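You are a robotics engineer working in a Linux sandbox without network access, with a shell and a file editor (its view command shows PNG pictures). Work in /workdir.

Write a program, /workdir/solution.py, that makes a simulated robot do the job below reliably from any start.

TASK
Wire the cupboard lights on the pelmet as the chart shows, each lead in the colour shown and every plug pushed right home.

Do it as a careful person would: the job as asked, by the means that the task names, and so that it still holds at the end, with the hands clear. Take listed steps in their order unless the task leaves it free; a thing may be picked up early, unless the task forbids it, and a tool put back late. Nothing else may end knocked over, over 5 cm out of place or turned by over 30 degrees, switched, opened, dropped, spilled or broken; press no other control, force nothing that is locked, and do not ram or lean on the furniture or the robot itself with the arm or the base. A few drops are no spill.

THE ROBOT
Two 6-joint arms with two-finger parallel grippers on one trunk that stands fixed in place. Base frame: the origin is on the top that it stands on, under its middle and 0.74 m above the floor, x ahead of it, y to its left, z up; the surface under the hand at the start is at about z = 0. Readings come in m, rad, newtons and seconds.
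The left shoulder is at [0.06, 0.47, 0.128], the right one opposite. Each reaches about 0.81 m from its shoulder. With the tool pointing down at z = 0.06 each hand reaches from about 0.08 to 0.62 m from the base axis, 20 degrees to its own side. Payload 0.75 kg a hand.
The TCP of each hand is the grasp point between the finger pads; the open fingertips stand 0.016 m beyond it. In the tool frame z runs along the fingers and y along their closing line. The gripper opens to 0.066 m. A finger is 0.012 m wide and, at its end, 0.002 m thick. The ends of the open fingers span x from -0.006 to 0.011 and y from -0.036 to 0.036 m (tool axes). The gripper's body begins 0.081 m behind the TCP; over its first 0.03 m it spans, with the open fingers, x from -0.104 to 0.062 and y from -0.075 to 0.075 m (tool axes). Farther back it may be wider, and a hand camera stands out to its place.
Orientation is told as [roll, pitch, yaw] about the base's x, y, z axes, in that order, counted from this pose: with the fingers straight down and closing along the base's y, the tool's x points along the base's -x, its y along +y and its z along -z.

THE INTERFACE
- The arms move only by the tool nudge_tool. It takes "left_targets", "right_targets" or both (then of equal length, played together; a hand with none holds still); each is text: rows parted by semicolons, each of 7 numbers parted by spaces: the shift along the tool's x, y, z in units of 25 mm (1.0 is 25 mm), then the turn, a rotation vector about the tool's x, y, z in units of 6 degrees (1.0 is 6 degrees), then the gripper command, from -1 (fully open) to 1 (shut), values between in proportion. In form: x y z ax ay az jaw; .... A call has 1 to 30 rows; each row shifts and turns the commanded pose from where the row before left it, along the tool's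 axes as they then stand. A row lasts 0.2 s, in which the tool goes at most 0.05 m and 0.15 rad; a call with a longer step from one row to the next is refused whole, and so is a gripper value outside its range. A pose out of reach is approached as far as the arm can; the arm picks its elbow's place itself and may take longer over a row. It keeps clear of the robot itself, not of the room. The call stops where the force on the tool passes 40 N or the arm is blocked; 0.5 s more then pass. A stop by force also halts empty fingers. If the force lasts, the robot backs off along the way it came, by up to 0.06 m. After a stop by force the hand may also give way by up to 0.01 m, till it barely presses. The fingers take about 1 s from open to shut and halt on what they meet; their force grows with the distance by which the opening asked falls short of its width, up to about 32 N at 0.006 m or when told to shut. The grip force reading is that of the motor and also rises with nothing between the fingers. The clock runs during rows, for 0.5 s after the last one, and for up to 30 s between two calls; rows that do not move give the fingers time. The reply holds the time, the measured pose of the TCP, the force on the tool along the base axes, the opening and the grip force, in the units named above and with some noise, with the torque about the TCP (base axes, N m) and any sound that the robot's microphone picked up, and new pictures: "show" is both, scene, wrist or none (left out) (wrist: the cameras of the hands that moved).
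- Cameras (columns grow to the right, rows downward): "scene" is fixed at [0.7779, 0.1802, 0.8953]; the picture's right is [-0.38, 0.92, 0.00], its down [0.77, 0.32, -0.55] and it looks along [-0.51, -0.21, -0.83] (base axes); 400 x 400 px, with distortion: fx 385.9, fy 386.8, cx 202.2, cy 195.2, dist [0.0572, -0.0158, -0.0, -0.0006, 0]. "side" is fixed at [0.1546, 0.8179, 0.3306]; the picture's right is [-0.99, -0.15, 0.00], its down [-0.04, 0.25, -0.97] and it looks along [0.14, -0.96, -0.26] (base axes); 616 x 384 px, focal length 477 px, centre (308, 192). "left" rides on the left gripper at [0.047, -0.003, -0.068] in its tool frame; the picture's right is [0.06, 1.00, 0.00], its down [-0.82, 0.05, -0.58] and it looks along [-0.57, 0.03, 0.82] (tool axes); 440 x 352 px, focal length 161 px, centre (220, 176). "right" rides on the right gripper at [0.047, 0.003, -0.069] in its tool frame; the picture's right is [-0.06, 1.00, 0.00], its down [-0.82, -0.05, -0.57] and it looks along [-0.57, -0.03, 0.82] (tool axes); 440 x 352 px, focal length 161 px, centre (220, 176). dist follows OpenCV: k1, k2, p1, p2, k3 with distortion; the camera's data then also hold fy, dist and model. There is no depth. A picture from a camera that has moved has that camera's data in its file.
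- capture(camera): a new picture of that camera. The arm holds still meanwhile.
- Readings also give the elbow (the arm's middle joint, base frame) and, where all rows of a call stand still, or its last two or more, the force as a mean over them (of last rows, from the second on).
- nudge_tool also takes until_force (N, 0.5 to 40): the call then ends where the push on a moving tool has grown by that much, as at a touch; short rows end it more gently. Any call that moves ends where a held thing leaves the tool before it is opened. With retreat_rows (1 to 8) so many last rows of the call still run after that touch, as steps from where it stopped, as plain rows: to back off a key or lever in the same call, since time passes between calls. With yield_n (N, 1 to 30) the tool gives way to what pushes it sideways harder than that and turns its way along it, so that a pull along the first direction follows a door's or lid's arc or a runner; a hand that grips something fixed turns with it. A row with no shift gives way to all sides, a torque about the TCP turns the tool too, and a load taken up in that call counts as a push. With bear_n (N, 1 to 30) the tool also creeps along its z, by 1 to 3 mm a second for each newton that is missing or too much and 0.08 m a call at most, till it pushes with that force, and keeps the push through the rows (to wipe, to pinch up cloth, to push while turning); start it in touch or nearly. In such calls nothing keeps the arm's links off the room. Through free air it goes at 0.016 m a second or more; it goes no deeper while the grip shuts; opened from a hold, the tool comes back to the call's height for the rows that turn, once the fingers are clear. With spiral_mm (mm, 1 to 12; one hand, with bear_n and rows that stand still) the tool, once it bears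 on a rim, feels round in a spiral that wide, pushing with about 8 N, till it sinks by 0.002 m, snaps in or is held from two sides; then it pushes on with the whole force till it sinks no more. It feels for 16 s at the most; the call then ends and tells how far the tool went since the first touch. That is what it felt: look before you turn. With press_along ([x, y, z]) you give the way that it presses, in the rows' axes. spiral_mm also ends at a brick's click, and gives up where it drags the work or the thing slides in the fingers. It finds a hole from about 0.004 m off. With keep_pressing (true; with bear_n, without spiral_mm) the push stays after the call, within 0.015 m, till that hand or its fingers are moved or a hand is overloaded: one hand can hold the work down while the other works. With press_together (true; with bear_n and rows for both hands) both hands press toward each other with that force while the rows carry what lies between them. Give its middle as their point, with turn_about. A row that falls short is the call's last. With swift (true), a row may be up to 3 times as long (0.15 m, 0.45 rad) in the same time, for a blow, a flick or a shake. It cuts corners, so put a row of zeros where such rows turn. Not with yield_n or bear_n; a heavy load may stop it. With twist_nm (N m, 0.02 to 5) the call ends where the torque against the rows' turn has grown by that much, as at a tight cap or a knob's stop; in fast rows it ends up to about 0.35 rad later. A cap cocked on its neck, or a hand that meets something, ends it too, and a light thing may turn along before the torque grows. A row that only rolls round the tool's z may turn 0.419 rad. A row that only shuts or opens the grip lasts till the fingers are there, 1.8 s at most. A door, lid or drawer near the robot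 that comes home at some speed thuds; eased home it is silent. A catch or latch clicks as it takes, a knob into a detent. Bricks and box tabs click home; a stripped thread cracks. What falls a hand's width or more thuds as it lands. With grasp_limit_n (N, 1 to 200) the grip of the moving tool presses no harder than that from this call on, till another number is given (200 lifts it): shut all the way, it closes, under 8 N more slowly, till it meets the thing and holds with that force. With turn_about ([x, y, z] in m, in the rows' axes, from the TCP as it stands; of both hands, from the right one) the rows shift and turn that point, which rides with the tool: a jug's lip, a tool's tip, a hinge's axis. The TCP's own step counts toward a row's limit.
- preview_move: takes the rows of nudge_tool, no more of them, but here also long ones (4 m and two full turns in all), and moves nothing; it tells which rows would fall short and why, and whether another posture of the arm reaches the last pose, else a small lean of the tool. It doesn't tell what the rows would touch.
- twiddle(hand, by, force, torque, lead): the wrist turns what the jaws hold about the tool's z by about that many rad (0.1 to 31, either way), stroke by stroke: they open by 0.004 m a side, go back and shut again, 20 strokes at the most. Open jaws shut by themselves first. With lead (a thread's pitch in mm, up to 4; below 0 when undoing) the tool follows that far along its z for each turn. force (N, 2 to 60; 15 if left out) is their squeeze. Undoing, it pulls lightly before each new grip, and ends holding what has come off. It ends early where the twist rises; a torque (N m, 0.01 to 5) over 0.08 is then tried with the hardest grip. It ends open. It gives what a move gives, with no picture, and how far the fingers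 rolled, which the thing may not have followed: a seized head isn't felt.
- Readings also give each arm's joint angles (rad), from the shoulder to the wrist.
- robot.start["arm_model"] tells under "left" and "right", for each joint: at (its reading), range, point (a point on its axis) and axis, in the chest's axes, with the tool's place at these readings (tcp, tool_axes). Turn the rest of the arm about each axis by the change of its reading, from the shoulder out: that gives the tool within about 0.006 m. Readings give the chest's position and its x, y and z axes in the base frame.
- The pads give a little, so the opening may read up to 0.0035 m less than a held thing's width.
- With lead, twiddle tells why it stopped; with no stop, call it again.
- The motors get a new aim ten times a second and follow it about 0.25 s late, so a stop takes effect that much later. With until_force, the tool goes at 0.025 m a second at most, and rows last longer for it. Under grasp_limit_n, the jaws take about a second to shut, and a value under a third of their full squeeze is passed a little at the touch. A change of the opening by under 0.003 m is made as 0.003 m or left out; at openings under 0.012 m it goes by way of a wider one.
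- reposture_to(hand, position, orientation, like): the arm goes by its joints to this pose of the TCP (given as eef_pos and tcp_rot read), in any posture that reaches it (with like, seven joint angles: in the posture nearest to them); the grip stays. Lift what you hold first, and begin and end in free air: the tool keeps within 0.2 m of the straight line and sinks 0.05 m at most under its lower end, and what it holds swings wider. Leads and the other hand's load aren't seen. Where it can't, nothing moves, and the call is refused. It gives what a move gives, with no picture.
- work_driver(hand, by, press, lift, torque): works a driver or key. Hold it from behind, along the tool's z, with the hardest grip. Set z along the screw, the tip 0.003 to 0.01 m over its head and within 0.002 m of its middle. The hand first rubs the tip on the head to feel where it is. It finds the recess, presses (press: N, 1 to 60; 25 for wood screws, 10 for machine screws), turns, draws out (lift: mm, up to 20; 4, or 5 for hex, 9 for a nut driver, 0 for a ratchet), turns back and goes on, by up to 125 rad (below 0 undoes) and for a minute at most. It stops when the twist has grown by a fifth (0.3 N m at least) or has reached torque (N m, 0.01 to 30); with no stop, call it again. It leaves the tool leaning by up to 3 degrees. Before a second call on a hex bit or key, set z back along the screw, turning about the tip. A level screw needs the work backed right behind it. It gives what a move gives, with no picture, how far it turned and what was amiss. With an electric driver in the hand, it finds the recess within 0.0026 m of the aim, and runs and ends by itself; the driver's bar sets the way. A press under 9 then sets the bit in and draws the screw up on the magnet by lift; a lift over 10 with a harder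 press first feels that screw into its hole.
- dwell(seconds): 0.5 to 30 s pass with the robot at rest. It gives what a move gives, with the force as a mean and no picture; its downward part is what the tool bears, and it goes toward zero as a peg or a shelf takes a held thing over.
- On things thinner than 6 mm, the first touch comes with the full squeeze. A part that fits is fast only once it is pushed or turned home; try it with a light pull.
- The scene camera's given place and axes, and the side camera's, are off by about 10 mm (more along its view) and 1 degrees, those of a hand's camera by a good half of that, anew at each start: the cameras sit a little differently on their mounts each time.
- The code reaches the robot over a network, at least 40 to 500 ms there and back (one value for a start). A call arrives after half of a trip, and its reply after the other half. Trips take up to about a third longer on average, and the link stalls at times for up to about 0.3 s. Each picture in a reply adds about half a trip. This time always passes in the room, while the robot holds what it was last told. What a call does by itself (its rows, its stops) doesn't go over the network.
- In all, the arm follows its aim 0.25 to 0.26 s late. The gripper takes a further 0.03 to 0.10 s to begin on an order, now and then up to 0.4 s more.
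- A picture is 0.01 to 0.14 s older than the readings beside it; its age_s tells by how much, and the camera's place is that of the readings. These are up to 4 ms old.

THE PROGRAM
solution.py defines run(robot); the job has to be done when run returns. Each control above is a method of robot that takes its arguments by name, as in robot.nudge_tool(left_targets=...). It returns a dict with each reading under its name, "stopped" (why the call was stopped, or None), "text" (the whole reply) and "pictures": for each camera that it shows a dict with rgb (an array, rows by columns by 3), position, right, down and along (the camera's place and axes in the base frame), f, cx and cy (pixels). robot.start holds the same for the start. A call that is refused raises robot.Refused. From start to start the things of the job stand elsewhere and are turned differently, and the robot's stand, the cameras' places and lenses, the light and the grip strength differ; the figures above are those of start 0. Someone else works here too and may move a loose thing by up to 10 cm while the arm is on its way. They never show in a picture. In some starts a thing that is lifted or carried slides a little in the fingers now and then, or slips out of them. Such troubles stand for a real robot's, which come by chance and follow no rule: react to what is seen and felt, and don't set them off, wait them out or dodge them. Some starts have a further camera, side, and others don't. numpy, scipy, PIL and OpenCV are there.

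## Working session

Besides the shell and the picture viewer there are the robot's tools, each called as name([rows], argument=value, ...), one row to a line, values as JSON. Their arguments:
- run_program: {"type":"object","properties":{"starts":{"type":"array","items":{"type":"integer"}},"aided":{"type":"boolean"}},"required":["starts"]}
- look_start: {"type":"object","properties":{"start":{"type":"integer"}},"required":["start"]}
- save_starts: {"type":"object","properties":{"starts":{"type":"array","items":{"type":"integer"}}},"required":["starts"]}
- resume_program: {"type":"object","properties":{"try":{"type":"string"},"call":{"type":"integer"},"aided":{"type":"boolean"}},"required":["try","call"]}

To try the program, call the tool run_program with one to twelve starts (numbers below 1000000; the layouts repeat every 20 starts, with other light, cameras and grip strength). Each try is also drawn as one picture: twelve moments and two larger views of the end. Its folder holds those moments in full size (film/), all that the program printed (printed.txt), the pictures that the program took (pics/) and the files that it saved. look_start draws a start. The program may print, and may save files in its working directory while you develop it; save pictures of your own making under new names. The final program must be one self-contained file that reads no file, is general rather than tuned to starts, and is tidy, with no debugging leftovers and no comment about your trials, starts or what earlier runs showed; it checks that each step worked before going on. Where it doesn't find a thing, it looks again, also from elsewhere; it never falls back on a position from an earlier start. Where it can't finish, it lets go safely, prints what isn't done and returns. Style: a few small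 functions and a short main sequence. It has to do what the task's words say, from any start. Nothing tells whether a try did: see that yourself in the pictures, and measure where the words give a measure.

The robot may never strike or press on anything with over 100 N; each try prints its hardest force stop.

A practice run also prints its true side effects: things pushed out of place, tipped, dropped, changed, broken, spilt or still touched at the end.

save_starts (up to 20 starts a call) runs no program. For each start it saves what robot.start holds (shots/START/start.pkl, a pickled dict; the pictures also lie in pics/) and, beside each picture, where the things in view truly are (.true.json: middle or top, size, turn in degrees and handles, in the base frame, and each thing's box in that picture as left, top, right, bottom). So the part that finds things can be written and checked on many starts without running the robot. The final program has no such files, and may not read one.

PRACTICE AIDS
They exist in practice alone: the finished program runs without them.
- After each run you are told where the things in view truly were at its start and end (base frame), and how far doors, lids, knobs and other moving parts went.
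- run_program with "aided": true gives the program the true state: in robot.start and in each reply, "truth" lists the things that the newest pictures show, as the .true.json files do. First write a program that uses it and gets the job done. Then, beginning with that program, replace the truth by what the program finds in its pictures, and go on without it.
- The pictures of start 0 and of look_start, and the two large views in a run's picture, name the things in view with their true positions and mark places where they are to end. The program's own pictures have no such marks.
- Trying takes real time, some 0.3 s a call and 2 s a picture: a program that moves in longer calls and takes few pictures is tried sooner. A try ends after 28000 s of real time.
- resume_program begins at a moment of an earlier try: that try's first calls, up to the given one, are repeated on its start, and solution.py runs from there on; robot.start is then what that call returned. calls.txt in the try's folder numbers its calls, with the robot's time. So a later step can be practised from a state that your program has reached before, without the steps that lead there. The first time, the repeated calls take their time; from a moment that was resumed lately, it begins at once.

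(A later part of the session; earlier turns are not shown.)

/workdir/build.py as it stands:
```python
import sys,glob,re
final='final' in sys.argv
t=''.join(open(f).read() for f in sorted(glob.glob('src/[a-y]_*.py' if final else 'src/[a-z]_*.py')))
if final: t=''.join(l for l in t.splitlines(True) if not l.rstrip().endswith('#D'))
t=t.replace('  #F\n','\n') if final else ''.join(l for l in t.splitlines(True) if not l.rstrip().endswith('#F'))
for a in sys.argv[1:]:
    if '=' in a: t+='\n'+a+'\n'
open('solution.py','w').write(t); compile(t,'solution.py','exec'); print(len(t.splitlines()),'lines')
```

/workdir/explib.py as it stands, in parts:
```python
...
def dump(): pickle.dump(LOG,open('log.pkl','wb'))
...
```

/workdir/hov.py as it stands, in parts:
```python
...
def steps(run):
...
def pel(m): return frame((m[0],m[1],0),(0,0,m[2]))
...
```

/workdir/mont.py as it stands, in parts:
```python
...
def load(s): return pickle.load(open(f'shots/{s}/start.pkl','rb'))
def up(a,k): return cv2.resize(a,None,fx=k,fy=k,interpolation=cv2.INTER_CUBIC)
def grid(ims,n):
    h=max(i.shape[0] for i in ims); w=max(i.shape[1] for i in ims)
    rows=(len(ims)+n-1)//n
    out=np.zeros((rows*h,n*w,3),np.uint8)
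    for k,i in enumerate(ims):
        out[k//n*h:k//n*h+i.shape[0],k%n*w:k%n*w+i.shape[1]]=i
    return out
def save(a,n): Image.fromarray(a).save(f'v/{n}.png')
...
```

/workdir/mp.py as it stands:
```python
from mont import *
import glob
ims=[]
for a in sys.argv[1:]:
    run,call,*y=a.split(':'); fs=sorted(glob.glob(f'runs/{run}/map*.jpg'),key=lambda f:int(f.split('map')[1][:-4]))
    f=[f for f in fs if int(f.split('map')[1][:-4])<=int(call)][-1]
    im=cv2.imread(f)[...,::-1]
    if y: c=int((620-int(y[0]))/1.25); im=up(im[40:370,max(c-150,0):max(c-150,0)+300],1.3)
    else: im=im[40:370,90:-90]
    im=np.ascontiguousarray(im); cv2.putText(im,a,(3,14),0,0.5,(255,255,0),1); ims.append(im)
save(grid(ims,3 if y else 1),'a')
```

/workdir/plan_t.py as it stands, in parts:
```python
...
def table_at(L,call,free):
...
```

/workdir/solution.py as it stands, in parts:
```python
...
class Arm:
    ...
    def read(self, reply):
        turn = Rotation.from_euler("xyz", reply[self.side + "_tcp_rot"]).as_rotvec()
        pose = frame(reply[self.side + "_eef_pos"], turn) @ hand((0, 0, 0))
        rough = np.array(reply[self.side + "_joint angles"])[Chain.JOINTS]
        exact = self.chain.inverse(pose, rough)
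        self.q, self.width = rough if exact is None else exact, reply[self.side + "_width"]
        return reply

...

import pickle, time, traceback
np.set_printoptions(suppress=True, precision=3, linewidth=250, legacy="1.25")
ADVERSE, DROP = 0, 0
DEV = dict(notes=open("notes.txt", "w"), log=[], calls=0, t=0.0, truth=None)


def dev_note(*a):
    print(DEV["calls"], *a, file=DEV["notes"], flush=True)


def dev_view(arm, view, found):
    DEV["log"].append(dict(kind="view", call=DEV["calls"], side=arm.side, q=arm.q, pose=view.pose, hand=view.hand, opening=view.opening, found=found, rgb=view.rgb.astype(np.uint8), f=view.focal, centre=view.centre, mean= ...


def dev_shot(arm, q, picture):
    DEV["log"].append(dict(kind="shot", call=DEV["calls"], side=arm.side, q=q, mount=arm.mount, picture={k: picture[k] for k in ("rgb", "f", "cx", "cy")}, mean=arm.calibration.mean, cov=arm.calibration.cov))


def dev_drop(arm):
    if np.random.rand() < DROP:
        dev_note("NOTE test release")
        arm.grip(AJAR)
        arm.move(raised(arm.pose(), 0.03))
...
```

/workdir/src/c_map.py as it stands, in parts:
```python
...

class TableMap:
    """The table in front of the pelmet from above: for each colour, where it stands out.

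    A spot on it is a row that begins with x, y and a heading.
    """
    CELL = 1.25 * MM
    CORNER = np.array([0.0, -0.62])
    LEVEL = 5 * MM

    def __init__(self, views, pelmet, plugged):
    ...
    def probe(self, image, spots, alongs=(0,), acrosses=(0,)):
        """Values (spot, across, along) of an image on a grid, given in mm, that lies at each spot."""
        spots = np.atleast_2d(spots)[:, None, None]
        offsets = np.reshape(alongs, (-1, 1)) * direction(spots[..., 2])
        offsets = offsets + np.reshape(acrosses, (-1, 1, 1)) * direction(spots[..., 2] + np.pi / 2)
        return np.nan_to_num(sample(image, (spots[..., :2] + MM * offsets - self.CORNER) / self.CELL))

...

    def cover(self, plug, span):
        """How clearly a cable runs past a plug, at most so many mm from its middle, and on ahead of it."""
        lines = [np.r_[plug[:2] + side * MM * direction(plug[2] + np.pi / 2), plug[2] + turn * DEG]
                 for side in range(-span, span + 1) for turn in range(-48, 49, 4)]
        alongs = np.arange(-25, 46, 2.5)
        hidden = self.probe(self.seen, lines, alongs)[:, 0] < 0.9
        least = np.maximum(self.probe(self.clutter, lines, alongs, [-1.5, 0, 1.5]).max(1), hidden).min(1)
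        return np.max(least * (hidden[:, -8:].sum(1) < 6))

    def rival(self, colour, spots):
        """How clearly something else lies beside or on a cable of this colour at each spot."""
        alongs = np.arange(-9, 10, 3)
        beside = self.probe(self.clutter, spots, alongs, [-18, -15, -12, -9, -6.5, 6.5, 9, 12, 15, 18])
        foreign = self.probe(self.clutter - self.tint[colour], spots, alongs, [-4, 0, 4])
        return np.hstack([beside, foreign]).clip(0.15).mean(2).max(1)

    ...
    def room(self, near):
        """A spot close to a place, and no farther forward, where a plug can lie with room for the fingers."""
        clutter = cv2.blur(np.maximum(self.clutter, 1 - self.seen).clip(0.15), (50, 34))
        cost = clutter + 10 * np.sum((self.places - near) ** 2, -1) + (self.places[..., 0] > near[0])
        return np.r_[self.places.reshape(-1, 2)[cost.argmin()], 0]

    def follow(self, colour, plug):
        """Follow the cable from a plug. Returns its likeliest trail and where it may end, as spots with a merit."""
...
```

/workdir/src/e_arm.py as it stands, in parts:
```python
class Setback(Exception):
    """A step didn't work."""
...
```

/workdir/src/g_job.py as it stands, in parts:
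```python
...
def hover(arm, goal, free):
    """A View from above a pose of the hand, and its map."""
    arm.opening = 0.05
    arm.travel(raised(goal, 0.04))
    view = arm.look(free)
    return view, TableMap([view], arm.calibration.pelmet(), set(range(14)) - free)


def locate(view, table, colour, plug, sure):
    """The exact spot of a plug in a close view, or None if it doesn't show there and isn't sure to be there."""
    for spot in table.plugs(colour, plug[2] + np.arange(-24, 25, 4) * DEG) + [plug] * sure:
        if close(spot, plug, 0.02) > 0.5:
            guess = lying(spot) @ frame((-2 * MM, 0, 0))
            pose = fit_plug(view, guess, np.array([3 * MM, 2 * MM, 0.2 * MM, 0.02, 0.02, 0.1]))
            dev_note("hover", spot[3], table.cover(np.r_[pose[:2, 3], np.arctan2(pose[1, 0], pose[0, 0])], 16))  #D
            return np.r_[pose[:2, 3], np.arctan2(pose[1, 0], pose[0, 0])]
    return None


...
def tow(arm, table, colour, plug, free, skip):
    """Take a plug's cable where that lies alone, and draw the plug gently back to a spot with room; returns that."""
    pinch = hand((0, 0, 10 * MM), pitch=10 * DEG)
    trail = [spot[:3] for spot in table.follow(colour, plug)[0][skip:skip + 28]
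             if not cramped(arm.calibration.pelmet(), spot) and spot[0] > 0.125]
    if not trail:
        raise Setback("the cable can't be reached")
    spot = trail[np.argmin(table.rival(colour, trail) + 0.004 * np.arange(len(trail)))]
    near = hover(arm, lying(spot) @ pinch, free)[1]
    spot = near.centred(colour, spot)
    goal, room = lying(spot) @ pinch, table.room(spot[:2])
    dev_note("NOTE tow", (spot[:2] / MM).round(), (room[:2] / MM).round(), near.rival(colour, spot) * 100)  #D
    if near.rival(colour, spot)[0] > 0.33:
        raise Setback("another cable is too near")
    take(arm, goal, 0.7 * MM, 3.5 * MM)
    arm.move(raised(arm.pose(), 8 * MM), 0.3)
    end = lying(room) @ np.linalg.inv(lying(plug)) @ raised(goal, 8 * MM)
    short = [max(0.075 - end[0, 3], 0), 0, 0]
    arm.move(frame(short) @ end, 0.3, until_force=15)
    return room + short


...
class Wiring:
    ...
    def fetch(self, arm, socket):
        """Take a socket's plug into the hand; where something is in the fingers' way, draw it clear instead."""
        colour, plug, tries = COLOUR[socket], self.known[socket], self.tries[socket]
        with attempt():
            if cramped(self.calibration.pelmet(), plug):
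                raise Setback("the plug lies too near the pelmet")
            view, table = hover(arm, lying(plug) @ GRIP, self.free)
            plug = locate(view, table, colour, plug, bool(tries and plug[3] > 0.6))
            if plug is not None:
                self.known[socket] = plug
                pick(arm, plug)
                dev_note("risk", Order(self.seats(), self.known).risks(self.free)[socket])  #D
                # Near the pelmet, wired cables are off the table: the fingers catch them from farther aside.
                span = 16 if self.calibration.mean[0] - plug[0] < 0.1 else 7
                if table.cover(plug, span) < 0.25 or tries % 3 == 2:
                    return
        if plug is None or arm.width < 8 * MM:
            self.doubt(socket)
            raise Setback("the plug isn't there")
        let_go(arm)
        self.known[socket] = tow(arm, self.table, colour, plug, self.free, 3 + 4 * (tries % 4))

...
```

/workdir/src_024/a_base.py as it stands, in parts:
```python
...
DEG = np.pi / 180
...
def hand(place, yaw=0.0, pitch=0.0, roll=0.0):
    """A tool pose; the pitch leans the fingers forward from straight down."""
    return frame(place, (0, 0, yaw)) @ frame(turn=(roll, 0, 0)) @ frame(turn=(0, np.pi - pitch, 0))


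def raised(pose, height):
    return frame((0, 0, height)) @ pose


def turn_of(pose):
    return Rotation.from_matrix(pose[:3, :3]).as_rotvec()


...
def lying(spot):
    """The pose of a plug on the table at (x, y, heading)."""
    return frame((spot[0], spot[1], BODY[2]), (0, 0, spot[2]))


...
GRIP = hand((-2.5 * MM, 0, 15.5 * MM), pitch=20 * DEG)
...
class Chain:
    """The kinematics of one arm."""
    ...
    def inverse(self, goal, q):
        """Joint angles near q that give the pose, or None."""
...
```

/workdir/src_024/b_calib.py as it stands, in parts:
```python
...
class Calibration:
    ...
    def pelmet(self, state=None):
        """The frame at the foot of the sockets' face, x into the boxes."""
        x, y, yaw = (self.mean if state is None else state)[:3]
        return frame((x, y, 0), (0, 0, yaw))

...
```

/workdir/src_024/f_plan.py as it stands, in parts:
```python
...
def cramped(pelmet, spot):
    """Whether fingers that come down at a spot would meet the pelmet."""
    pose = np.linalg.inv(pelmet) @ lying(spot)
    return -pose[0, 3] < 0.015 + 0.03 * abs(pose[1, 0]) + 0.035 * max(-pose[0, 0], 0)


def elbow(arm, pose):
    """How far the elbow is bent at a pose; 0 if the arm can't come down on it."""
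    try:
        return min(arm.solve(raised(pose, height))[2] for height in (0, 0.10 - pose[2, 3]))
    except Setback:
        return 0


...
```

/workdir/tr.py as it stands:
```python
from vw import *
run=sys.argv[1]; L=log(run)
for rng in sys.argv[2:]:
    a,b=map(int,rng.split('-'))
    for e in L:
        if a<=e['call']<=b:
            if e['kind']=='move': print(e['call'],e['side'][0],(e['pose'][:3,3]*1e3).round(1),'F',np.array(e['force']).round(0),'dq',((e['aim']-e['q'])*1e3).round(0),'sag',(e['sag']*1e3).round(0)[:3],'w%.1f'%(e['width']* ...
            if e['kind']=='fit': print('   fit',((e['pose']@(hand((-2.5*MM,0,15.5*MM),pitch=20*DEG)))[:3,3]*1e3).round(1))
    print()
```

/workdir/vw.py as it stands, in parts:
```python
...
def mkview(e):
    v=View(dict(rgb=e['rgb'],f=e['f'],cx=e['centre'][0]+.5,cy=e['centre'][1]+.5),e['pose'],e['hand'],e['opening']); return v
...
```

View /workdir/v/a.png

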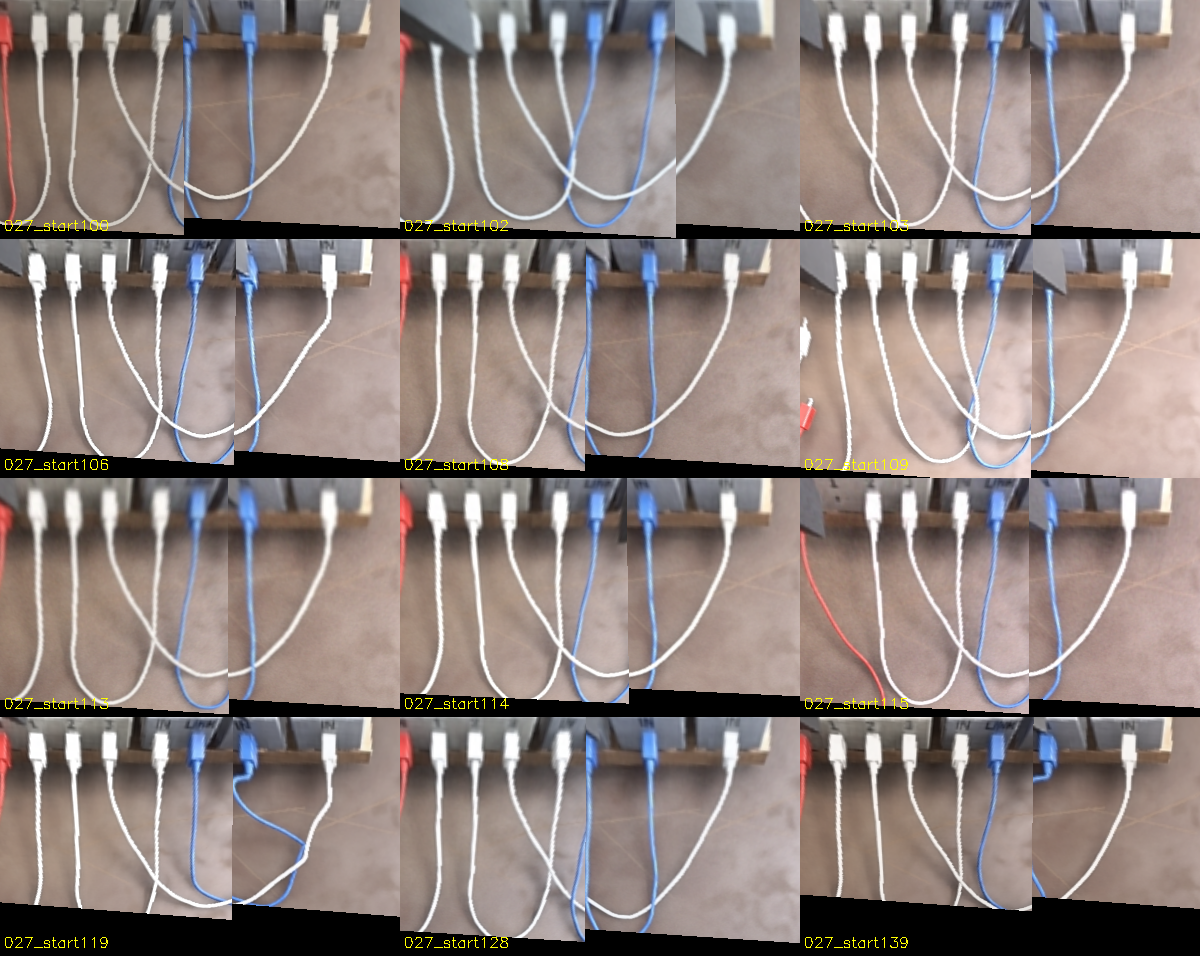

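```bash
cd /workdir && python sm.py 027_start102 | grep -A2 "^523" | sed -E 's/ \[[0-9]+ (force on the to|arm was blocked)\]/*/g' | cut -c1-300; python sm.py 027_start119 | tail -11 | sed -E 's/ \[[0-9]+ (force on the to|arm was blocked)\]/*/g'| cut -c1-200;  python sm.py 027_start139 | tail -5 | sed -E 's/ \[[0-9]+ (force on the to|arm was blocked)\]/*/g'| cut -c1-200; python tr.py 027_start119 610-617; python tr.py 027_start102 540-548 | grep -v fit; python mp.py 027_start119:503:-300 027_start119:572:-300 027_start119:609:-300 027_start139:515:-300 027_start139:595:-300 027_start139:640:-300
```

```text
523 b(331,216,42)>3l0 k1.26 E3.3,0,-1 P31:12* P35:12* P38:13* P33:13 E3.7,1,-0 P31:12* P35:12* P38:13* P33:13 [567 doesn't go in]
585 b(379,185,6)>3l0 E3.2,-0,0 P26:14! R1.4,-0.8,-0.7 F14 <INSPECT [0,0,0,0,0,0,0,0,0,0,0,0,0,0] free []>
468 b(247,-212,-12)>11r0 E1.5,0,-1 P22:14! R1.4,-0.9,-1.1* F14
503 w(209,-295,-30)>9r0*
537 w(263,-300,-36)>9r0 E3.0,0,-0 P22:15! R1.9,-0.7,-1.3* F14
572 w(182,-364,-78)>13r0 T0.9 c0.42 <586 tow 177,-329,142,-336,18> w1.8
609 w(140,-359,-60)>13r0 [614 row 1 steps far] [617 out of reach]
629 w(140,-359,-60)>13r0 T1.0 [634 row 1 steps far] [637 out of reach]
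649 w(143,-360,-54)>13r0 [654 row 1 steps far] [657 out of reach]
669 w(141,-361,-60)>13r0 [674 row 1 steps far] [677 out of reach]
689 w(143,-360,-54)>13r0 [694 row 1 steps far] [697 out of reach]
709 w(141,-361,-60)>13r0 T0.9 [714 row 1 steps far] <720 tow 126,-269,92,-264,15> w2.3
742 w(135,-274,-36)>13r0 E3.2,0,-1 P17:13! R0.7,-0.7,-1.4 F15 <INSPECT [0,0,0,0,0,0,0,0,0,0,0,0,0,0] free []>
481 b(247,-212,-6)>11r0 E3.2,0,-1 P17:14! R1.7,-0.4,-1.0* F15
515 w(203,-295,-36)>9r0 E0.2,-10,-7 P7:0 E0.5,-9,-6 P7:1 E2.3,-6,-7 P13:3 E-0.1,-5,-2 P7:-0 E0.1,-2,-6 P7:0 E0.2,-2,1 P7:1 [577 doesn't go in]
595 w(263,-301,-30)>9r0 w13.3 H0.75:-1,-2,-0,-0° [608 has slipped out]
621 w(182,-362,-84)>13r0 E4.6,1,-1 P17:14! R1.8,-0.3,-1.6* F15
655 w(323,-136,12)>9r0 k0.47 E3.6,-0,-0 P17:14! R1.2,-0.6,-1.3* F14 <INSPECT [0,0,0,0,0,0,0,0,0,0,0,0,0,0] free []>
610 r [ 140.2 -354.6  102.2] F [1. 0. 3.] dq [13. 15.  4. 11. -4. 51.] sag [ 14. -10.  -0.] w49.7
611 r [ 140.6 -353.3   99.9] F [0. 2. 3.] dq [ 12.  -7.   0.   5.  -4. -11.] sag [12. -7.  0.] w49.7
612 r [ 140.6 -353.4   99.7] F [0. 2. 2.] dq [14. -8.  0.  4. -4. -9.] sag [ 9. -4.  3.] w49.7
   fit [ 140.3 -357.6   22. ]
613 r [ 141.  -354.7   98.5] F [0. 3. 1.] dq [ 9. -4.  3.  3. -7. -8.] sag [ 9. -4.  3.] w26.7
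614 r [ 140.7 -359.1   65.6] F [-1. -3.  1.] dq [ 12.  -1.   6.   0. -10.  -5.] sag [12. -1.  6.] w26.7
615 r [ 140.8 -358.8   65.6] F [-2. -4.  0.] dq [13. -1.  7. -0. -9. -3.] sag [12. -1.  6.] w26.7
616 r [ 140.8 -358.6   65.7] F [-1. -2. -0.] dq [ 14.  -2.   8.  -1. -10.  -4.] sag [12. -1.  6.] w26.7
617 r [ 135.4 -337.4   98.8] F [ 0.  1. -5.] dq [ 19. -19.   5.  -1.  -2.  -5.] sag [12. -1.  6.] w26.7

540 l [445.3 191.6  47.9] F [-7.  6.  2.] dq [ -4.  -2. -16.  -9.  -6.   2.] sag [  0. -13.  -7.] w11.8
541 l [447.4 191.9  47.8] F [-8. -0.  0.] dq [-37.  -9. -11. -19.  -9.   3.] sag [  0. -13.  -7.] w11.8
542 l [449.6 191.9  47.8] F [-18.   1.  -0.] dq [-71.  -9. -19. -22. -11.   1.] sag [  0. -13.  -7.] w11.8
543 l [450.5 191.4  47.8] F [-22.  -1.   3.] dq [-98. -10. -23. -28. -19.   2.] sag [  0. -13.  -7.] w11.8
544 l [451.  191.2  47.9] F [-30.   0.   7.] dq [-117.   -9.  -28.  -39.  -25.    6.] sag [  0. -13.  -7.] w11.8
545 l [452.1 191.2  48.1] F [-34.   2.   4.] dq [-115.  -11.  -33.  -43.  -33.   -1.] sag [  0. -13.  -7.] w11.8
546 l [453.7 191.2  48.2] F [-34.   4.   3.] dq [-113.  -13.  -40.  -46.  -35.   -4.] sag [  0. -13.  -7.] w11.8
547 l [454.3 192.3  48.1] F [-2.  3. -2.] dq [  0. -13.  -7.  -3.  -3.  -0.] sag [  0. -13.  -7.] w11.8
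548 l [454.6 192.1  48.2] F [-3.  2.  1.] dq [  0. -13.  -7.  -3.  -3.  -0.] sag [  0. -13.  -7.] w11.8
```

View /workdir/v/a.png

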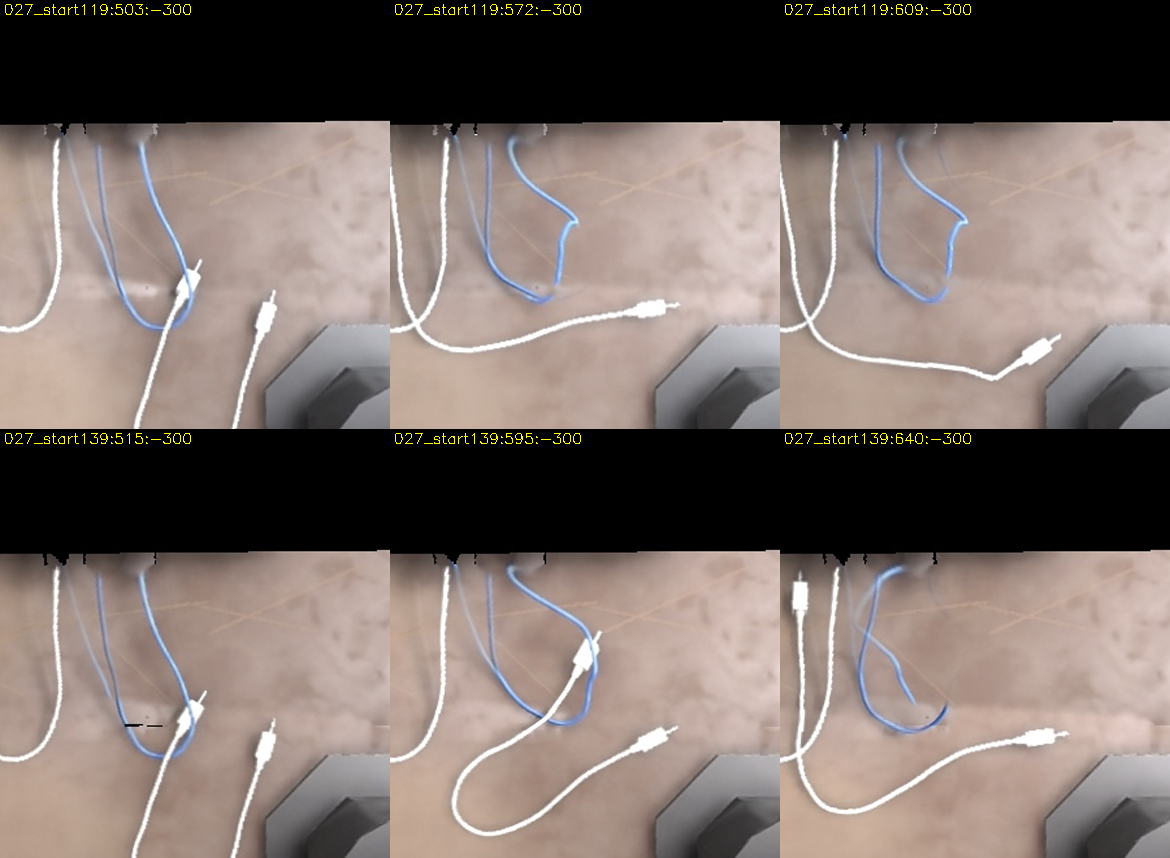

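```bash
cd /workdir && cp -r src src_027 && cat lay.py dp_t.py && python - <<'E'
s=''.join(open('src/'+f).read() for f in ('a_base.py',))
s+='''
import pickle
def run(robot):
    ch=Chain(robot.start,"right"); out=[]
    home=hand((0.25,-0.38,0.22))
    aim=ch.inverse(home,ch.home)
    ang=Rotation.from_matrix((home@hand((0,0,0)))[:3,:3]).as_euler("xyz")
    robot.reposture_to(hand="right",position=home[:3,3].tolist(),orientation=ang.tolist(),like=np.insert(aim,2,0).tolist())
    seen=set()
    for x in (0.0,0.04,0.08,0.12,0.16,0.2,0.24):
      for y in (-0.1,-0.2,-0.26,-0.3,-0.34,-0.38,-0.42,-0.47):
        for h in (-100,-70,-35,0,40,80):
            g=lying((x,y,h*DEG))@GRIP; q=ch.inverse(g,ch.home)
            rows=[]; prev=home
            for p in (raised(g,0.09),g):
                st=np.linalg.inv(prev)@p; prev=p
                rows.append(" ".join("%.4f"%v for v in (*st[:3,3]/0.025,*turn_of(st)/(6*DEG),0.2)))
            try: r=robot.preview_move(right_targets="; ".join(rows)); t=r["text"]
            except robot.Refused as e: t="REFUSED "+str(e)
            out.append((x,y,h,q,t))
    pickle.dump(out,open("prev.pkl","wb")); print(list(r.keys()))
'''
open('solution.py','w').write(s)
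E
```

```text
from plan_t import *
from multiprocessing import Pool
def one(run):
    L=log(run); free=set(range(14)); c=steps(run)[0].get('call',50); T,m=table_at(L,c-1,free); seats=seats_of(m); known={}
    for c in PIN: known.update(identify(T,c,seats,free,known,[]))
    return run,known,seats
runs=['018_start%d'%i for i in (0,1,2,3,5,7,13,18)]+['020_start%d'%i for i in (21,23,25,27,28,29,32,35,38)]+['021_start%d'%i for i in (40,43,45,49,55,59)]
R=Pool(2).map(one,runs); pickle.dump(R,open('lay.pkl','wb'))
for r,k,s in R: print(r,len(k),end='; ')
from plan_t import *
R=pickle.load(open('lay.pkl','rb'))
for run,k0,seats in R[::2]:
    seats=[s[:3] for s in seats]; known=dict(k0); free=set(range(14)); o=[]; g=[]; t=time.time()
    while free:
        O=Order(seats,known); c=dict(O.costs(frozenset(free)))
        s=min(free,key=lambda s:c[s]-0.3*known[s][0]+0.04*(PARTNER[s] in free))
        g.append(O.risks(free)[s]); o.append(s); free.remove(s); known[s]=seats[s]
    print(run,'%.2f'%sum(g),np.sort(g)[::-1][:3],o,'%.1fs'%(time.time()-t))
```

run_program(starts=[19], aided=true)

```text
start 19: the program ran to its end; ended at 112 s after 337 calls; force stops 0; side effects: none; picture: runs/028_start19/film.png
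truly, at the start (base frame, m): red lead middle [0.114, 0.221, 0.004]; red plug middle [0.214, 0.287, 0.007], turned -70.0 degrees; red plug middle [0.232, 0.234, 0.007], turned -70.0 degrees; blue lead middle [0.194, 0.21, 0.003]; blue plug middle [0.304, 0.261, 0.007], turned -78.0 degrees; blue plug middle [0.316, 0.207, 0.007], turned -78.0 degrees; red lead middle [0.167, 0.122, 0.003]; red plug middle [0.287, 0.155, 0.007], turned -83.0 degrees; red plug middle [0.278, 0.099, 0.007], turned -84.0 degrees; white lead middle [0.158, 0.047, 0.003]; white plug middle [0.273, 0.036, 0.007], turned -111.0 degrees; white plug middle [0.266, -0.017, 0.007], turned -111.0 degrees; white lead middle [0.117, -0.126, 0.003]; white plug middle [0.23, -0.081, 0.007], turned -81.0 degrees; white plug middle [0.238, -0.136, 0.007], turned -81.0 degrees; blue lead middle [0.099, -0.241, 0.004]
truly, at the end (base frame, m): red lead middle [0.114, 0.221, 0.004]; red plug middle [0.214, 0.287, 0.007], turned -70.0 degrees; red plug middle [0.232, 0.234, 0.007], turned -70.0 degrees; blue lead middle [0.194, 0.21, 0.003]; blue plug middle [0.304, 0.261, 0.007], turned -78.0 degrees; blue plug middle [0.316, 0.207, 0.007], turned -78.0 degrees; red lead middle [0.167, 0.122, 0.003]; red plug middle [0.287, 0.155, 0.007], turned -83.0 degrees; red plug middle [0.278, 0.099, 0.007], turned -84.0 degrees; white lead middle [0.158, 0.047, 0.003]; white plug middle [0.273, 0.036, 0.007], turned -111.0 degrees; white plug middle [0.266, -0.017, 0.007], turned -111.0 degrees; white lead middle [0.117, -0.126, 0.003]; white plug middle [0.23, -0.081, 0.007], turned -81.0 degrees; white plug middle [0.238, -0.136, 0.007], turned -81.0 degrees; blue lead middle [0.099, -0.241, 0.004]
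['stopped', 'text', 'every row is in reach', 'truth', 'pictures']
```

```bash
cd /workdir && python build.py >/dev/null; python - <<'E'
import pickle,collections,re,numpy as np
O=pickle.load(open('runs/028_start19/prev.pkl','rb'))
C=collections.Counter(re.sub(r'-?\d+\.?\d*','#',t)[:330] for *_,t in O)
for t,n in C.most_common(6): print(n,repr(t))
D={(x,y,h):(q,t) for x,y,h,q,t in O}
ys=(-0.1,-0.2,-0.26,-0.3,-0.34,-0.38,-0.42,-0.47)
print('     ',''.join('%-8s'%y for y in ys))
for x in (0.24,0.2,0.16,0.12,0.08,0.04,0.0):
    print('%.2f '%x,'  '.join(''.join('.' if 'in reach: True' in D[x,y,h][1] or 'in reach: yes' in D[x,y,h][1] else 'X' for h in (-100,-70,-35,0,40,80)) for y in ys))
E
```

```text
161 'every row is in reach'
62 "right hand would fall short: row #, # (row #: the arm would meet the robot's body; short by # m and # rad; no clear posture reaches the last pose from here)"
45 "right hand would fall short: row # (row #: the arm would meet the robot's body; short by # m and # rad; no clear posture reaches the last pose from here; it does with the tool turned by [#, #, #] rad about the base axes)"
39 "right hand would fall short: row # (row #: the arm would meet the robot's body; short by # m and # rad; no clear posture reaches the last pose from here)"
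10 'right hand would fall short: row #, # (row #: joint # at its end (# is at the shoulder); short by # m and # rad; no clear posture reaches the last pose from here; it does with the tool turned by [#, #, #] rad about the base axes)'
10 'right hand would fall short: row #, # (row #: joint # at its end (# is at the shoulder); short by # m and # rad; another posture of the arm reaches the last pose)'
      -0.1    -0.2    -0.26   -0.3    -0.34   -0.38   -0.42   -0.47   
0.24  XXXXXX  XXXXXX  XXXXXX  XXXXXX  XXXXXX  XXXXXX  XXXXXX  XXXXXX
0.20  XXXXXX  XXXXXX  XXXXXX  XXXXXX  XXXXXX  XXXXXX  XXXXXX  XXXXXX
0.16  XXXXXX  XXXXXX  XXXXXX  XXXXXX  XXXXXX  XXXXXX  XXXXXX  XXXXXX
0.12  XXXXXX  XXXXXX  XXXXXX  XXXXXX  XXXXXX  XXXXXX  XXXXXX  XXXXXX
0.08  XXXXXX  XXXXXX  XXXXXX  XXXXXX  XXXXXX  XXXXXX  XXXXXX  XXXXXX
0.04  XXXXXX  XXXXXX  XXXXXX  XXXXXX  XXXXXX  XXXXXX  XXXXXX  XXXXXX
0.00  XXXXXX  XXXXXX  XXXXXX  XXXXXX  XXXXXX  XXXXXX  XXXXXX  XXXXXX
```

```bash
cd /workdir && python - <<'E'
import pickle,collections,re,numpy as np
O=pickle.load(open('runs/028_start19/prev.pkl','rb'))
D={(x,y,h):(q,t) for x,y,h,q,t in O}
ys=(-0.1,-0.2,-0.26,-0.3,-0.34,-0.38,-0.42,-0.47)
print('     ',''.join('%-8s'%y for y in ys))
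def ch(t): return '.' if t.startswith('every') else 'B' if 'body' in t else 'j'
for x in (0.24,0.2,0.16,0.12,0.08,0.04,0.0):
    print('%.2f '%x,'  '.join(''.join(ch(D[x,y,h][1]) for h in (-100,-70,-35,0,40,80)) for y in ys))
E
python dp_t.py
```

```text
      -0.1    -0.2    -0.26   -0.3    -0.34   -0.38   -0.42   -0.47   
0.24  ......  ......  ......  ......  ......  ....B.  ..BBB.  .BBBB.
0.20  ......  ......  ......  ......  ...BB.  .BBBBB  BBBBBB  BBBBBB
0.16  ......  ......  ......  .....B  ..BBBB  BBBBBB  BBBBBB  BBBBBB
0.12  j.....  j.....  ......  ...BBB  .BBBBB  BBBBBB  BBBBBB  BBBBBB
0.08  j.....  j.....  j.....  j..BBB  jBBBBB  jBBBBB  BBBBBB  BBBBjB
0.04  jB.B..  j.....  j.....  j..BBB  j.BBBB  jBBBBB  BBBBBB  BBBBjB
0.00  jBBB..  j.....  jj....  jj..BB  jj.BBB  jjBBBB  jBBBBB  BBBBBB
018_start0 0.06 [0.02 0.02 0.01] [8, 10, 11, 12, 9, 13, 7, 5, 6, 4, 2, 3, 1, 0] 0.5s
018_start2 1.02 [0.61 0.31 0.09] [2, 1, 0, 5, 7, 6, 12, 11, 8, 10, 9, 13, 4, 3] 0.6s
018_start5 0.21 [0.17 0.02 0.01] [12, 11, 10, 8, 5, 7, 9, 13, 6, 4, 2, 3, 1, 0] 0.5s
018_start13 0.06 [0.04 0.02 0.  ] [5, 7, 6, 4, 2, 3, 1, 0, 12, 11, 8, 10, 9, 13] 0.5s
020_start21 0.16 [0.15 0.   0.  ] [5, 7, 8, 10, 6, 2, 4, 3, 1, 0, 11, 12, 9, 13] 0.6s
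020_start25 0.20 [0.16 0.02 0.01] [12, 11, 10, 8, 5, 7, 9, 13, 6, 4, 2, 3, 1, 0] 0.5s
020_start28 1.63 [1.1  0.35 0.11] [5, 7, 6, 2, 8, 10, 1, 0, 4, 3, 9, 11, 12, 13] 0.5s
020_start32 0.10 [0.06 0.03 0.01] [5, 7, 11, 12, 10, 8, 9, 13, 4, 2, 6, 3, 1, 0] 0.6s
020_start38 0.01 [0.01 0.   0.  ] [12, 11, 10, 8, 9, 13, 7, 5, 4, 6, 2, 3, 1, 0] 0.5s
021_start43 0.24 [0.11 0.1  0.02] [8, 10, 7, 6, 5, 4, 2, 3, 11, 12, 9, 13, 1, 0] 0.5s
021_start49 0.72 [0.45 0.25 0.01] [12, 11, 7, 10, 8, 4, 9, 13, 2, 5, 6, 3, 1, 0] 0.7s
021_start59 0.11 [0.05 0.02 0.01] [5, 7, 6, 4, 2, 3, 10, 8, 0, 1, 12, 11, 9, 13] 0.5s
```

```bash
cd /workdir && python sm.py 027_start119 | cut -c1-40 | xargs -d'\n' | cut -c1-900; python mp.py 027_start119:432:-270 027_start119:468:-270 027_start119:503:-270 027_start108:48:-270 027_start108:444:-270 027_start108:622:-270; python sm.py 027_start108 | cut -c1-26 | xargs -d'\n' | cut -c1-900
```

```text
== 027_start119  <CAL [525,524,490,0] [0.364 0.004 0.008 48 w(271,36,-24)>5l0 E3.6,-0,-0 P17:16!  82 w(268,-20,-12)>7r0 E3.0,0,-1 P22:16!  117 r(302,109,12)>6l0 E2.8,0,-1 P17:11!  152 b(314,210,12)>4l0 E3.0,-0,-1 P22:14! 187 r(290,159,18)>2l0 E3.0,-0,-0 P17:11! 221 b(301,263,12)>3l0 E3.2,0,-1 P17:15!  255 w(241,-142,0)>10r0 E4.1,-1,-1 P22:16 290 w(231,-79,24)>8r0 E3.2,0,-1 P22:15!  326 r(212,287,18)>0l0 E4.1,-1,-1 P17:11! 360 r(278,177,0)>1l0 c0.56 k0.78 <374 to 395 r(181,159,-60)>1l0 k1.02 E3.5,-0,-0  429 b(176,-268,24)>12r0 E3.3,-1,-0 P31:1 468 b(247,-212,-12)>11r0 E1.5,0,-1 P22:1 503 w(209,-295,-30)>9r0 [519 force on th 537 w(263,-300,-36)>9r0 E3.0,0,-0 P22:15 572 w(182,-364,-78)>13r0 T0.9 c0.42 <586 609 w(140,-359,-60)>13r0 [614 row 1 step 629 w(140,-359,-60)>13r0 T1.0 [634 row 1 649 w(143,-360,-54)>13r0 [654 row 1 step 669 w(141,-361,-60)>13r0 [674 row 1 step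 689 w(143,-360,-54)>13r
== 027_start108  <CAL [559,561,561,558] [  48 w(365,-45,0)>5r0 E2.4,0 84 w(345,-99,-12)>7r0 E1.7 121 w(357,-149,-18)>8r0 E1 158 w(351,-205,-18)>10r0 E 193 r(345,89,0)>2l0 E2.2,- 228 r(364,35,12)>6r0 E2.0, 264 r(310,259,-6)>1l0 E2.7 298 r(315,315,24)>0l0 E3.2 333 b(283,68,6)>4l0 k0.33  372 b(273,124,18)>3l0 c0.4 409 b(242,161,54)>3l0 E2.4 444 w(245,-289,-12)>9r0 c0 479 w(188,-291,0)>9r0 c0.4 514 b(330,-253,-6)>11r0 E3 550 b(328,-307,12)>12r0 E4 586 w(233,-345,-6)>13r0 E4 622 w(234,-254,48)>9r0 k1.
```

View /workdir/v/a.png

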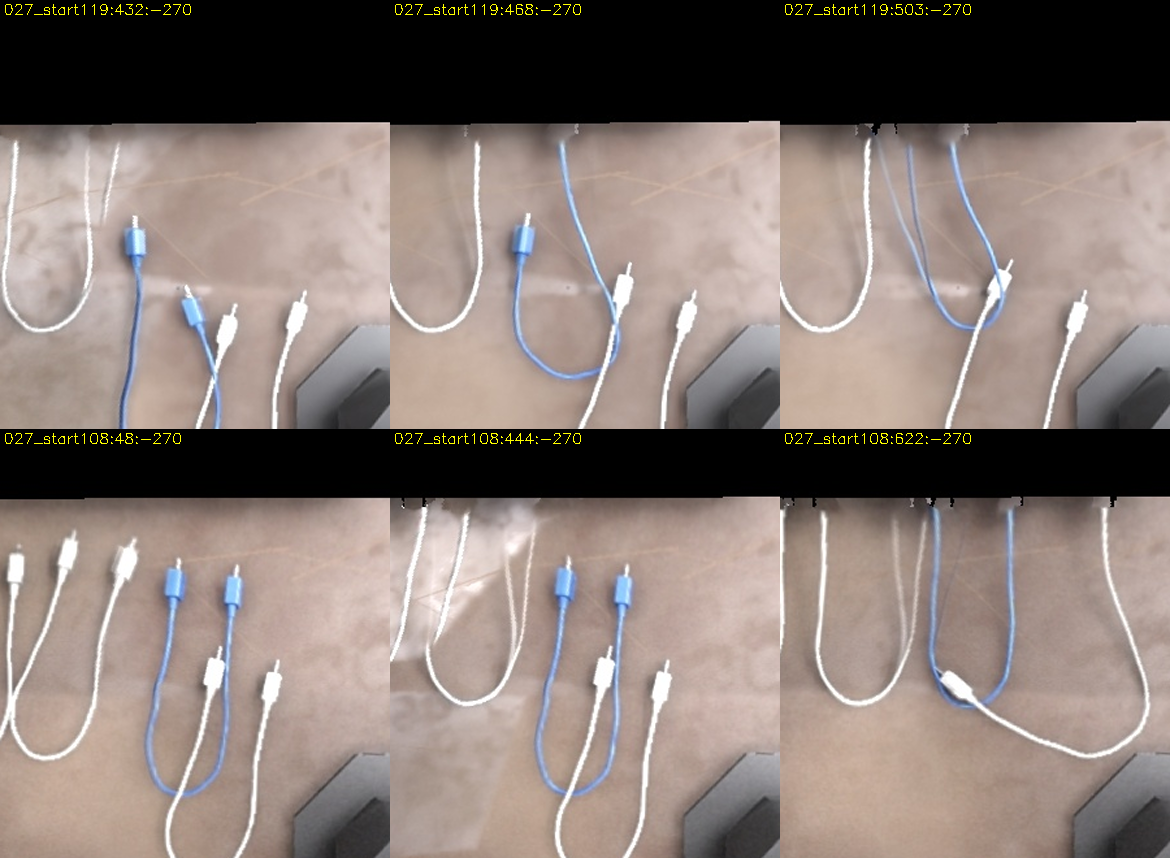

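```bash
cd /workdir && cat > for_t.py <<'E'
import os; os.environ['OMP_NUM_THREADS']='1'; os.environ['OPENBLAS_NUM_THREADS']='1'
from plan_t import *
from multiprocessing import Pool
cv2.setNumThreads(1)
def work(run):
    L=log(run); out=[]
    for s in steps(run):
        if 'call' not in s: continue
        e=[e for e in L if e['kind']=='view' and e['call']==s['call']][0]
        f=[f for f in L if f['kind']=='fit' and f['call']==s['call']][0]['pose']; p=np.r_[f[:2,3],np.arctan2(f[1,0],f[0,0])]
        T=TableMap([mkview(e)],pel(e['mean']),set(range(14))-s['free'])
        al,ac=np.arange(-40,61,1.25),np.arange(-40,41,1.25)
        out.append(dict(run=run,call=s['call'],colour=s['colour'],set=s['set'],p=p,gap=e['mean'][0]-p[0],c7=T.cover(p,7),c16=T.cover(p,16),
            tint={k:T.probe(v,p,al,ac)[0].astype(np.float16) for k,v in T.tint.items()},seen=T.probe(T.seen,p,al,ac)[0]>0.9,rgb=T.probe(np.float32(T.rgb),p,al,ac)[0].clip(0,255).astype(np.uint8)))
    return out
if __name__=='__main__':
    runs=[d[5:] for d in sorted(glob.glob('runs/02[2457]_*'))]
    with Pool(2) as p: R=sum(p.map(work,runs),[])
    pickle.dump(R,open('for.pkl','wb')); print(len(R))
E
time python for_t.py
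cat > for_v.py <<'E'
from mont import *
R=pickle.load(open('for.pkl','rb')); al,ac=np.arange(-40,61,1.25),np.arange(-40,41,1.25)
for r in R:
    t={k:np.float32(v) for k,v in r['tint'].items()}; fo=np.max(list(t.values()),0)-t[r['colour']]
    fo=cv2.blur(fo,(3,3)); r['F']=fo[abs(ac)<=5][:,(al>=-11)&(al<=11)].max(); r['c']=r['c16'] if r['gap']<0.1 else r['c7']
R.sort(key=lambda r:-r['F']); print(np.percentile([r['F'] for r in R],[50,90,95,98]))
ims=[]
for r in R[:24]:
    im=np.ascontiguousarray(up(np.ascontiguousarray(r['rgb'].transpose(1,0,2)[::-1,::-1]),2.2)); cv2.putText(im,'%s:%d'%(r['run'][9:],r['call']),(2,12),0,0.42,(0,0,0),1); cv2.putText(im,'F%.2f c%.2f'%(r['F'],r['c']),(2,172),0,0.45,(0,0,0),1); ims.append(im)
save(grid(ims,8),'a')
E
python for_v.py
```

```text
687
[0.01250543 0.08656955 0.19952596 0.44258937]
real	0m53.980s
user	1m41.531s
sys	0m3.526s
```

View /workdir/v/a.png

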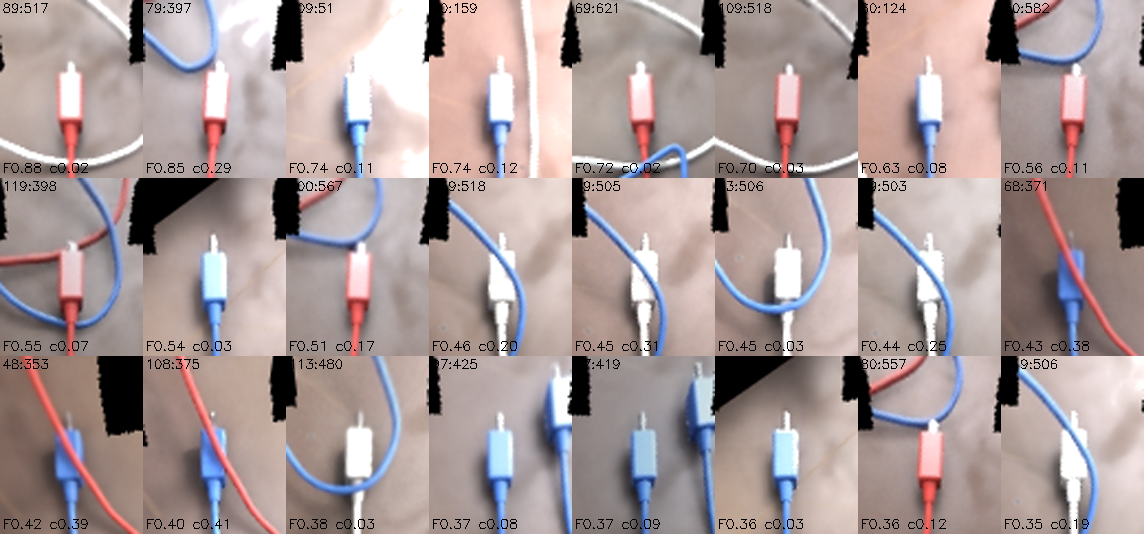

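```bash
cd /workdir && cat > for_v.py <<'E'
from mont import *
R=pickle.load(open('for.pkl','rb')); al,ac=np.arange(-40,61,1.25),np.arange(-40,41,1.25)
for r in R:
    t={k:np.float32(v) for k,v in r['tint'].items()}; fo=np.max([t[k] for k in ('red','blue') if k!=r['colour']],0)
    r['F']=fo[abs(ac)<=4][:,(al>=-16)&(al<=11)].max(); r['c']=r['c16'] if r['gap']<0.1 else r['c7']
    r['S']=np.max(list(t.values()),0)[(abs(ac)>=10.5)&(abs(ac)<=13)][:,(al>=-12)&(al<=8)].max()
ims=[]
for key,n in (('F',16),('S',24)):
  Q=sorted([r for r in R if r['c']<0.25],key=lambda r:-r[key]); print(np.percentile([r[key] for r in Q],[50,90,95,98]))
  for r in Q[:n]:
    im=np.ascontiguousarray(up(np.ascontiguousarray(r['rgb'].transpose(1,0,2)[::-1,::-1][12:-4]),2.2)); cv2.putText(im,'%s:%d %s'%(r['run'][9:],r['call'],r['set'][:8]),(2,12),0,0.42,(0,160,0),1); cv2.putText(im,'F%.2f S%.2f c%.2f'%(r['F'],r['S'],r['c']),(2,138),0,0.42,(0,0,0),1); ims.append(im)
save(grid(ims,8),'a')
E
python for_v.py
```

```text
[0.         0.1204834  0.13378906 0.14946289]
[0.05075073 0.09918213 0.14099121 0.46494141]
```

View /workdir/v/a.png

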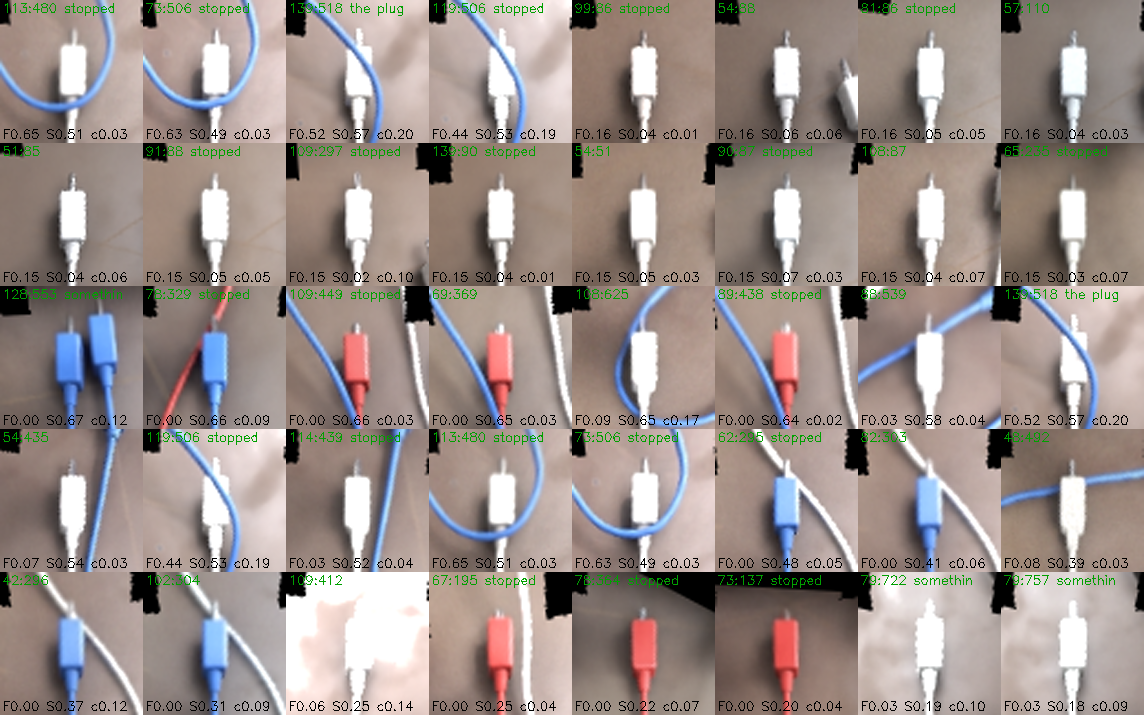

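```bash
cd /workdir && python - <<'E'
p='src/c_map.py'; s=open(p).read()
s=s.replace('''class TableMap:
''','''def by_foot(places):
    """Whether a hand that comes down at these places may meet the foot of an arm."""
    return np.hypot(places[..., 0] - 0.06, abs(places[..., 1]) - 0.47) < 0.205


class TableMap:
''')
s=s.replace('''    def cover(self, plug, span):
        """How clearly a cable runs past a plug, at most so many mm from its middle, and on ahead of it."""
''','''    def cover(self, colour, plug, span):
        """How clearly a cable lies on a plug, or runs past it at most so many mm from its middle and on ahead."""
''')
s=s.replace('''        return np.max(least * (hidden[:, -8:].sum(1) < 6))
''','''        # White on a plug may be gloss.
        foreign = [self.probe(self.tint[other], plug, range(-13, 12), range(-4, 5)).max()
                   for other in {"red", "blue"} - {colour}]
        return max(*foreign, *least * (hidden[:, -8:].sum(1) < 6))
''')
s=s.replace('''        cost = clutter + 10 * np.sum((self.places - near) ** 2, -1) + (self.places[..., 0] > near[0])
''','''        x = self.places[..., 0]
        barred = (x < 0.13) | (x > max(near[0], 0.14)) | by_foot(self.places)
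        cost = clutter + 10 * np.sum((self.places - near) ** 2, -1) + barred
''')
open(p,'w').write(s)
p='src/g_job.py'; s=open(p).read()
s=s.replace("table.cover(np.r_","table.cover(colour, np.r_").replace("table.cover(plug, span)","table.cover(colour, plug, span)")
old=s[s.index("    trail = [spot[:3] for spot in table.follow"):s.index("    near = hover(arm, lying(spot) @ pinch")]
new='''    trail = np.array([spot[:3] for spot in table.follow(colour, plug)[0][skip:skip + 28] if spot[0] > 0.08
                      and not (cramped(arm.calibration.pelmet(), spot) or by_foot(spot))
                      and elbow(arm, lying(spot) @ pinch)])
    if not len(trail):
        raise Setback("the cable can't be reached")
    cost = table.rival(colour, trail) + 0.004 * np.arange(len(trail)) + 3 * (0.14 - trail[:, 0]).clip(0)
    spot = trail[cost.argmin()]
'''
s=s.replace(old,new); open(p,'w').write(s)
E
python build.py && python - <<'E'
import os; os.chdir('/workdir')
from plan_t import *
for run,call,free,colour,plug in (('027_start119',572,{13},'white',(0.182,-0.364,-78*DEG)),('027_start119',609,{13},'white',(0.140,-0.359,-60*DEG))):
    L=log(run); T,m=table_at(L,call,free); plug=np.array(plug)
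    tr=np.array([s[:3] for s in T.follow(colour,plug)[0][3:31] if s[0]>0.08 and not (cramped(pel(m),s) or by_foot(s))])
    c=T.rival(colour,tr)+0.004*np.arange(len(tr))+3*(0.14-tr[:,0]).clip(0); sp=tr[c.argmin()]; print(len(tr),sp*[1e3,1e3,1/DEG],T.room(sp[:2])*1e3)
L=log('027_start139'); e=[e for e in L if e['kind']=='view' and e['call']==518][0]
f=[f for f in L if f['kind']=='fit' and f['call']==518][0]['pose']; p=np.r_[f[:2,3],np.arctan2(f[1,0],f[0,0])]
print(TableMap([mkview(e)],pel(e['mean']),set(range(13))-{9}).cover('white',p,7))
E
```

```text
1161 lines
19 [ 170.54 -293.97  -82.  ] [ 130.   -276.25    0.  ]
14 [ 126.32 -275.53  -92.  ] [ 130. -275.    0.]
0.5134421
```

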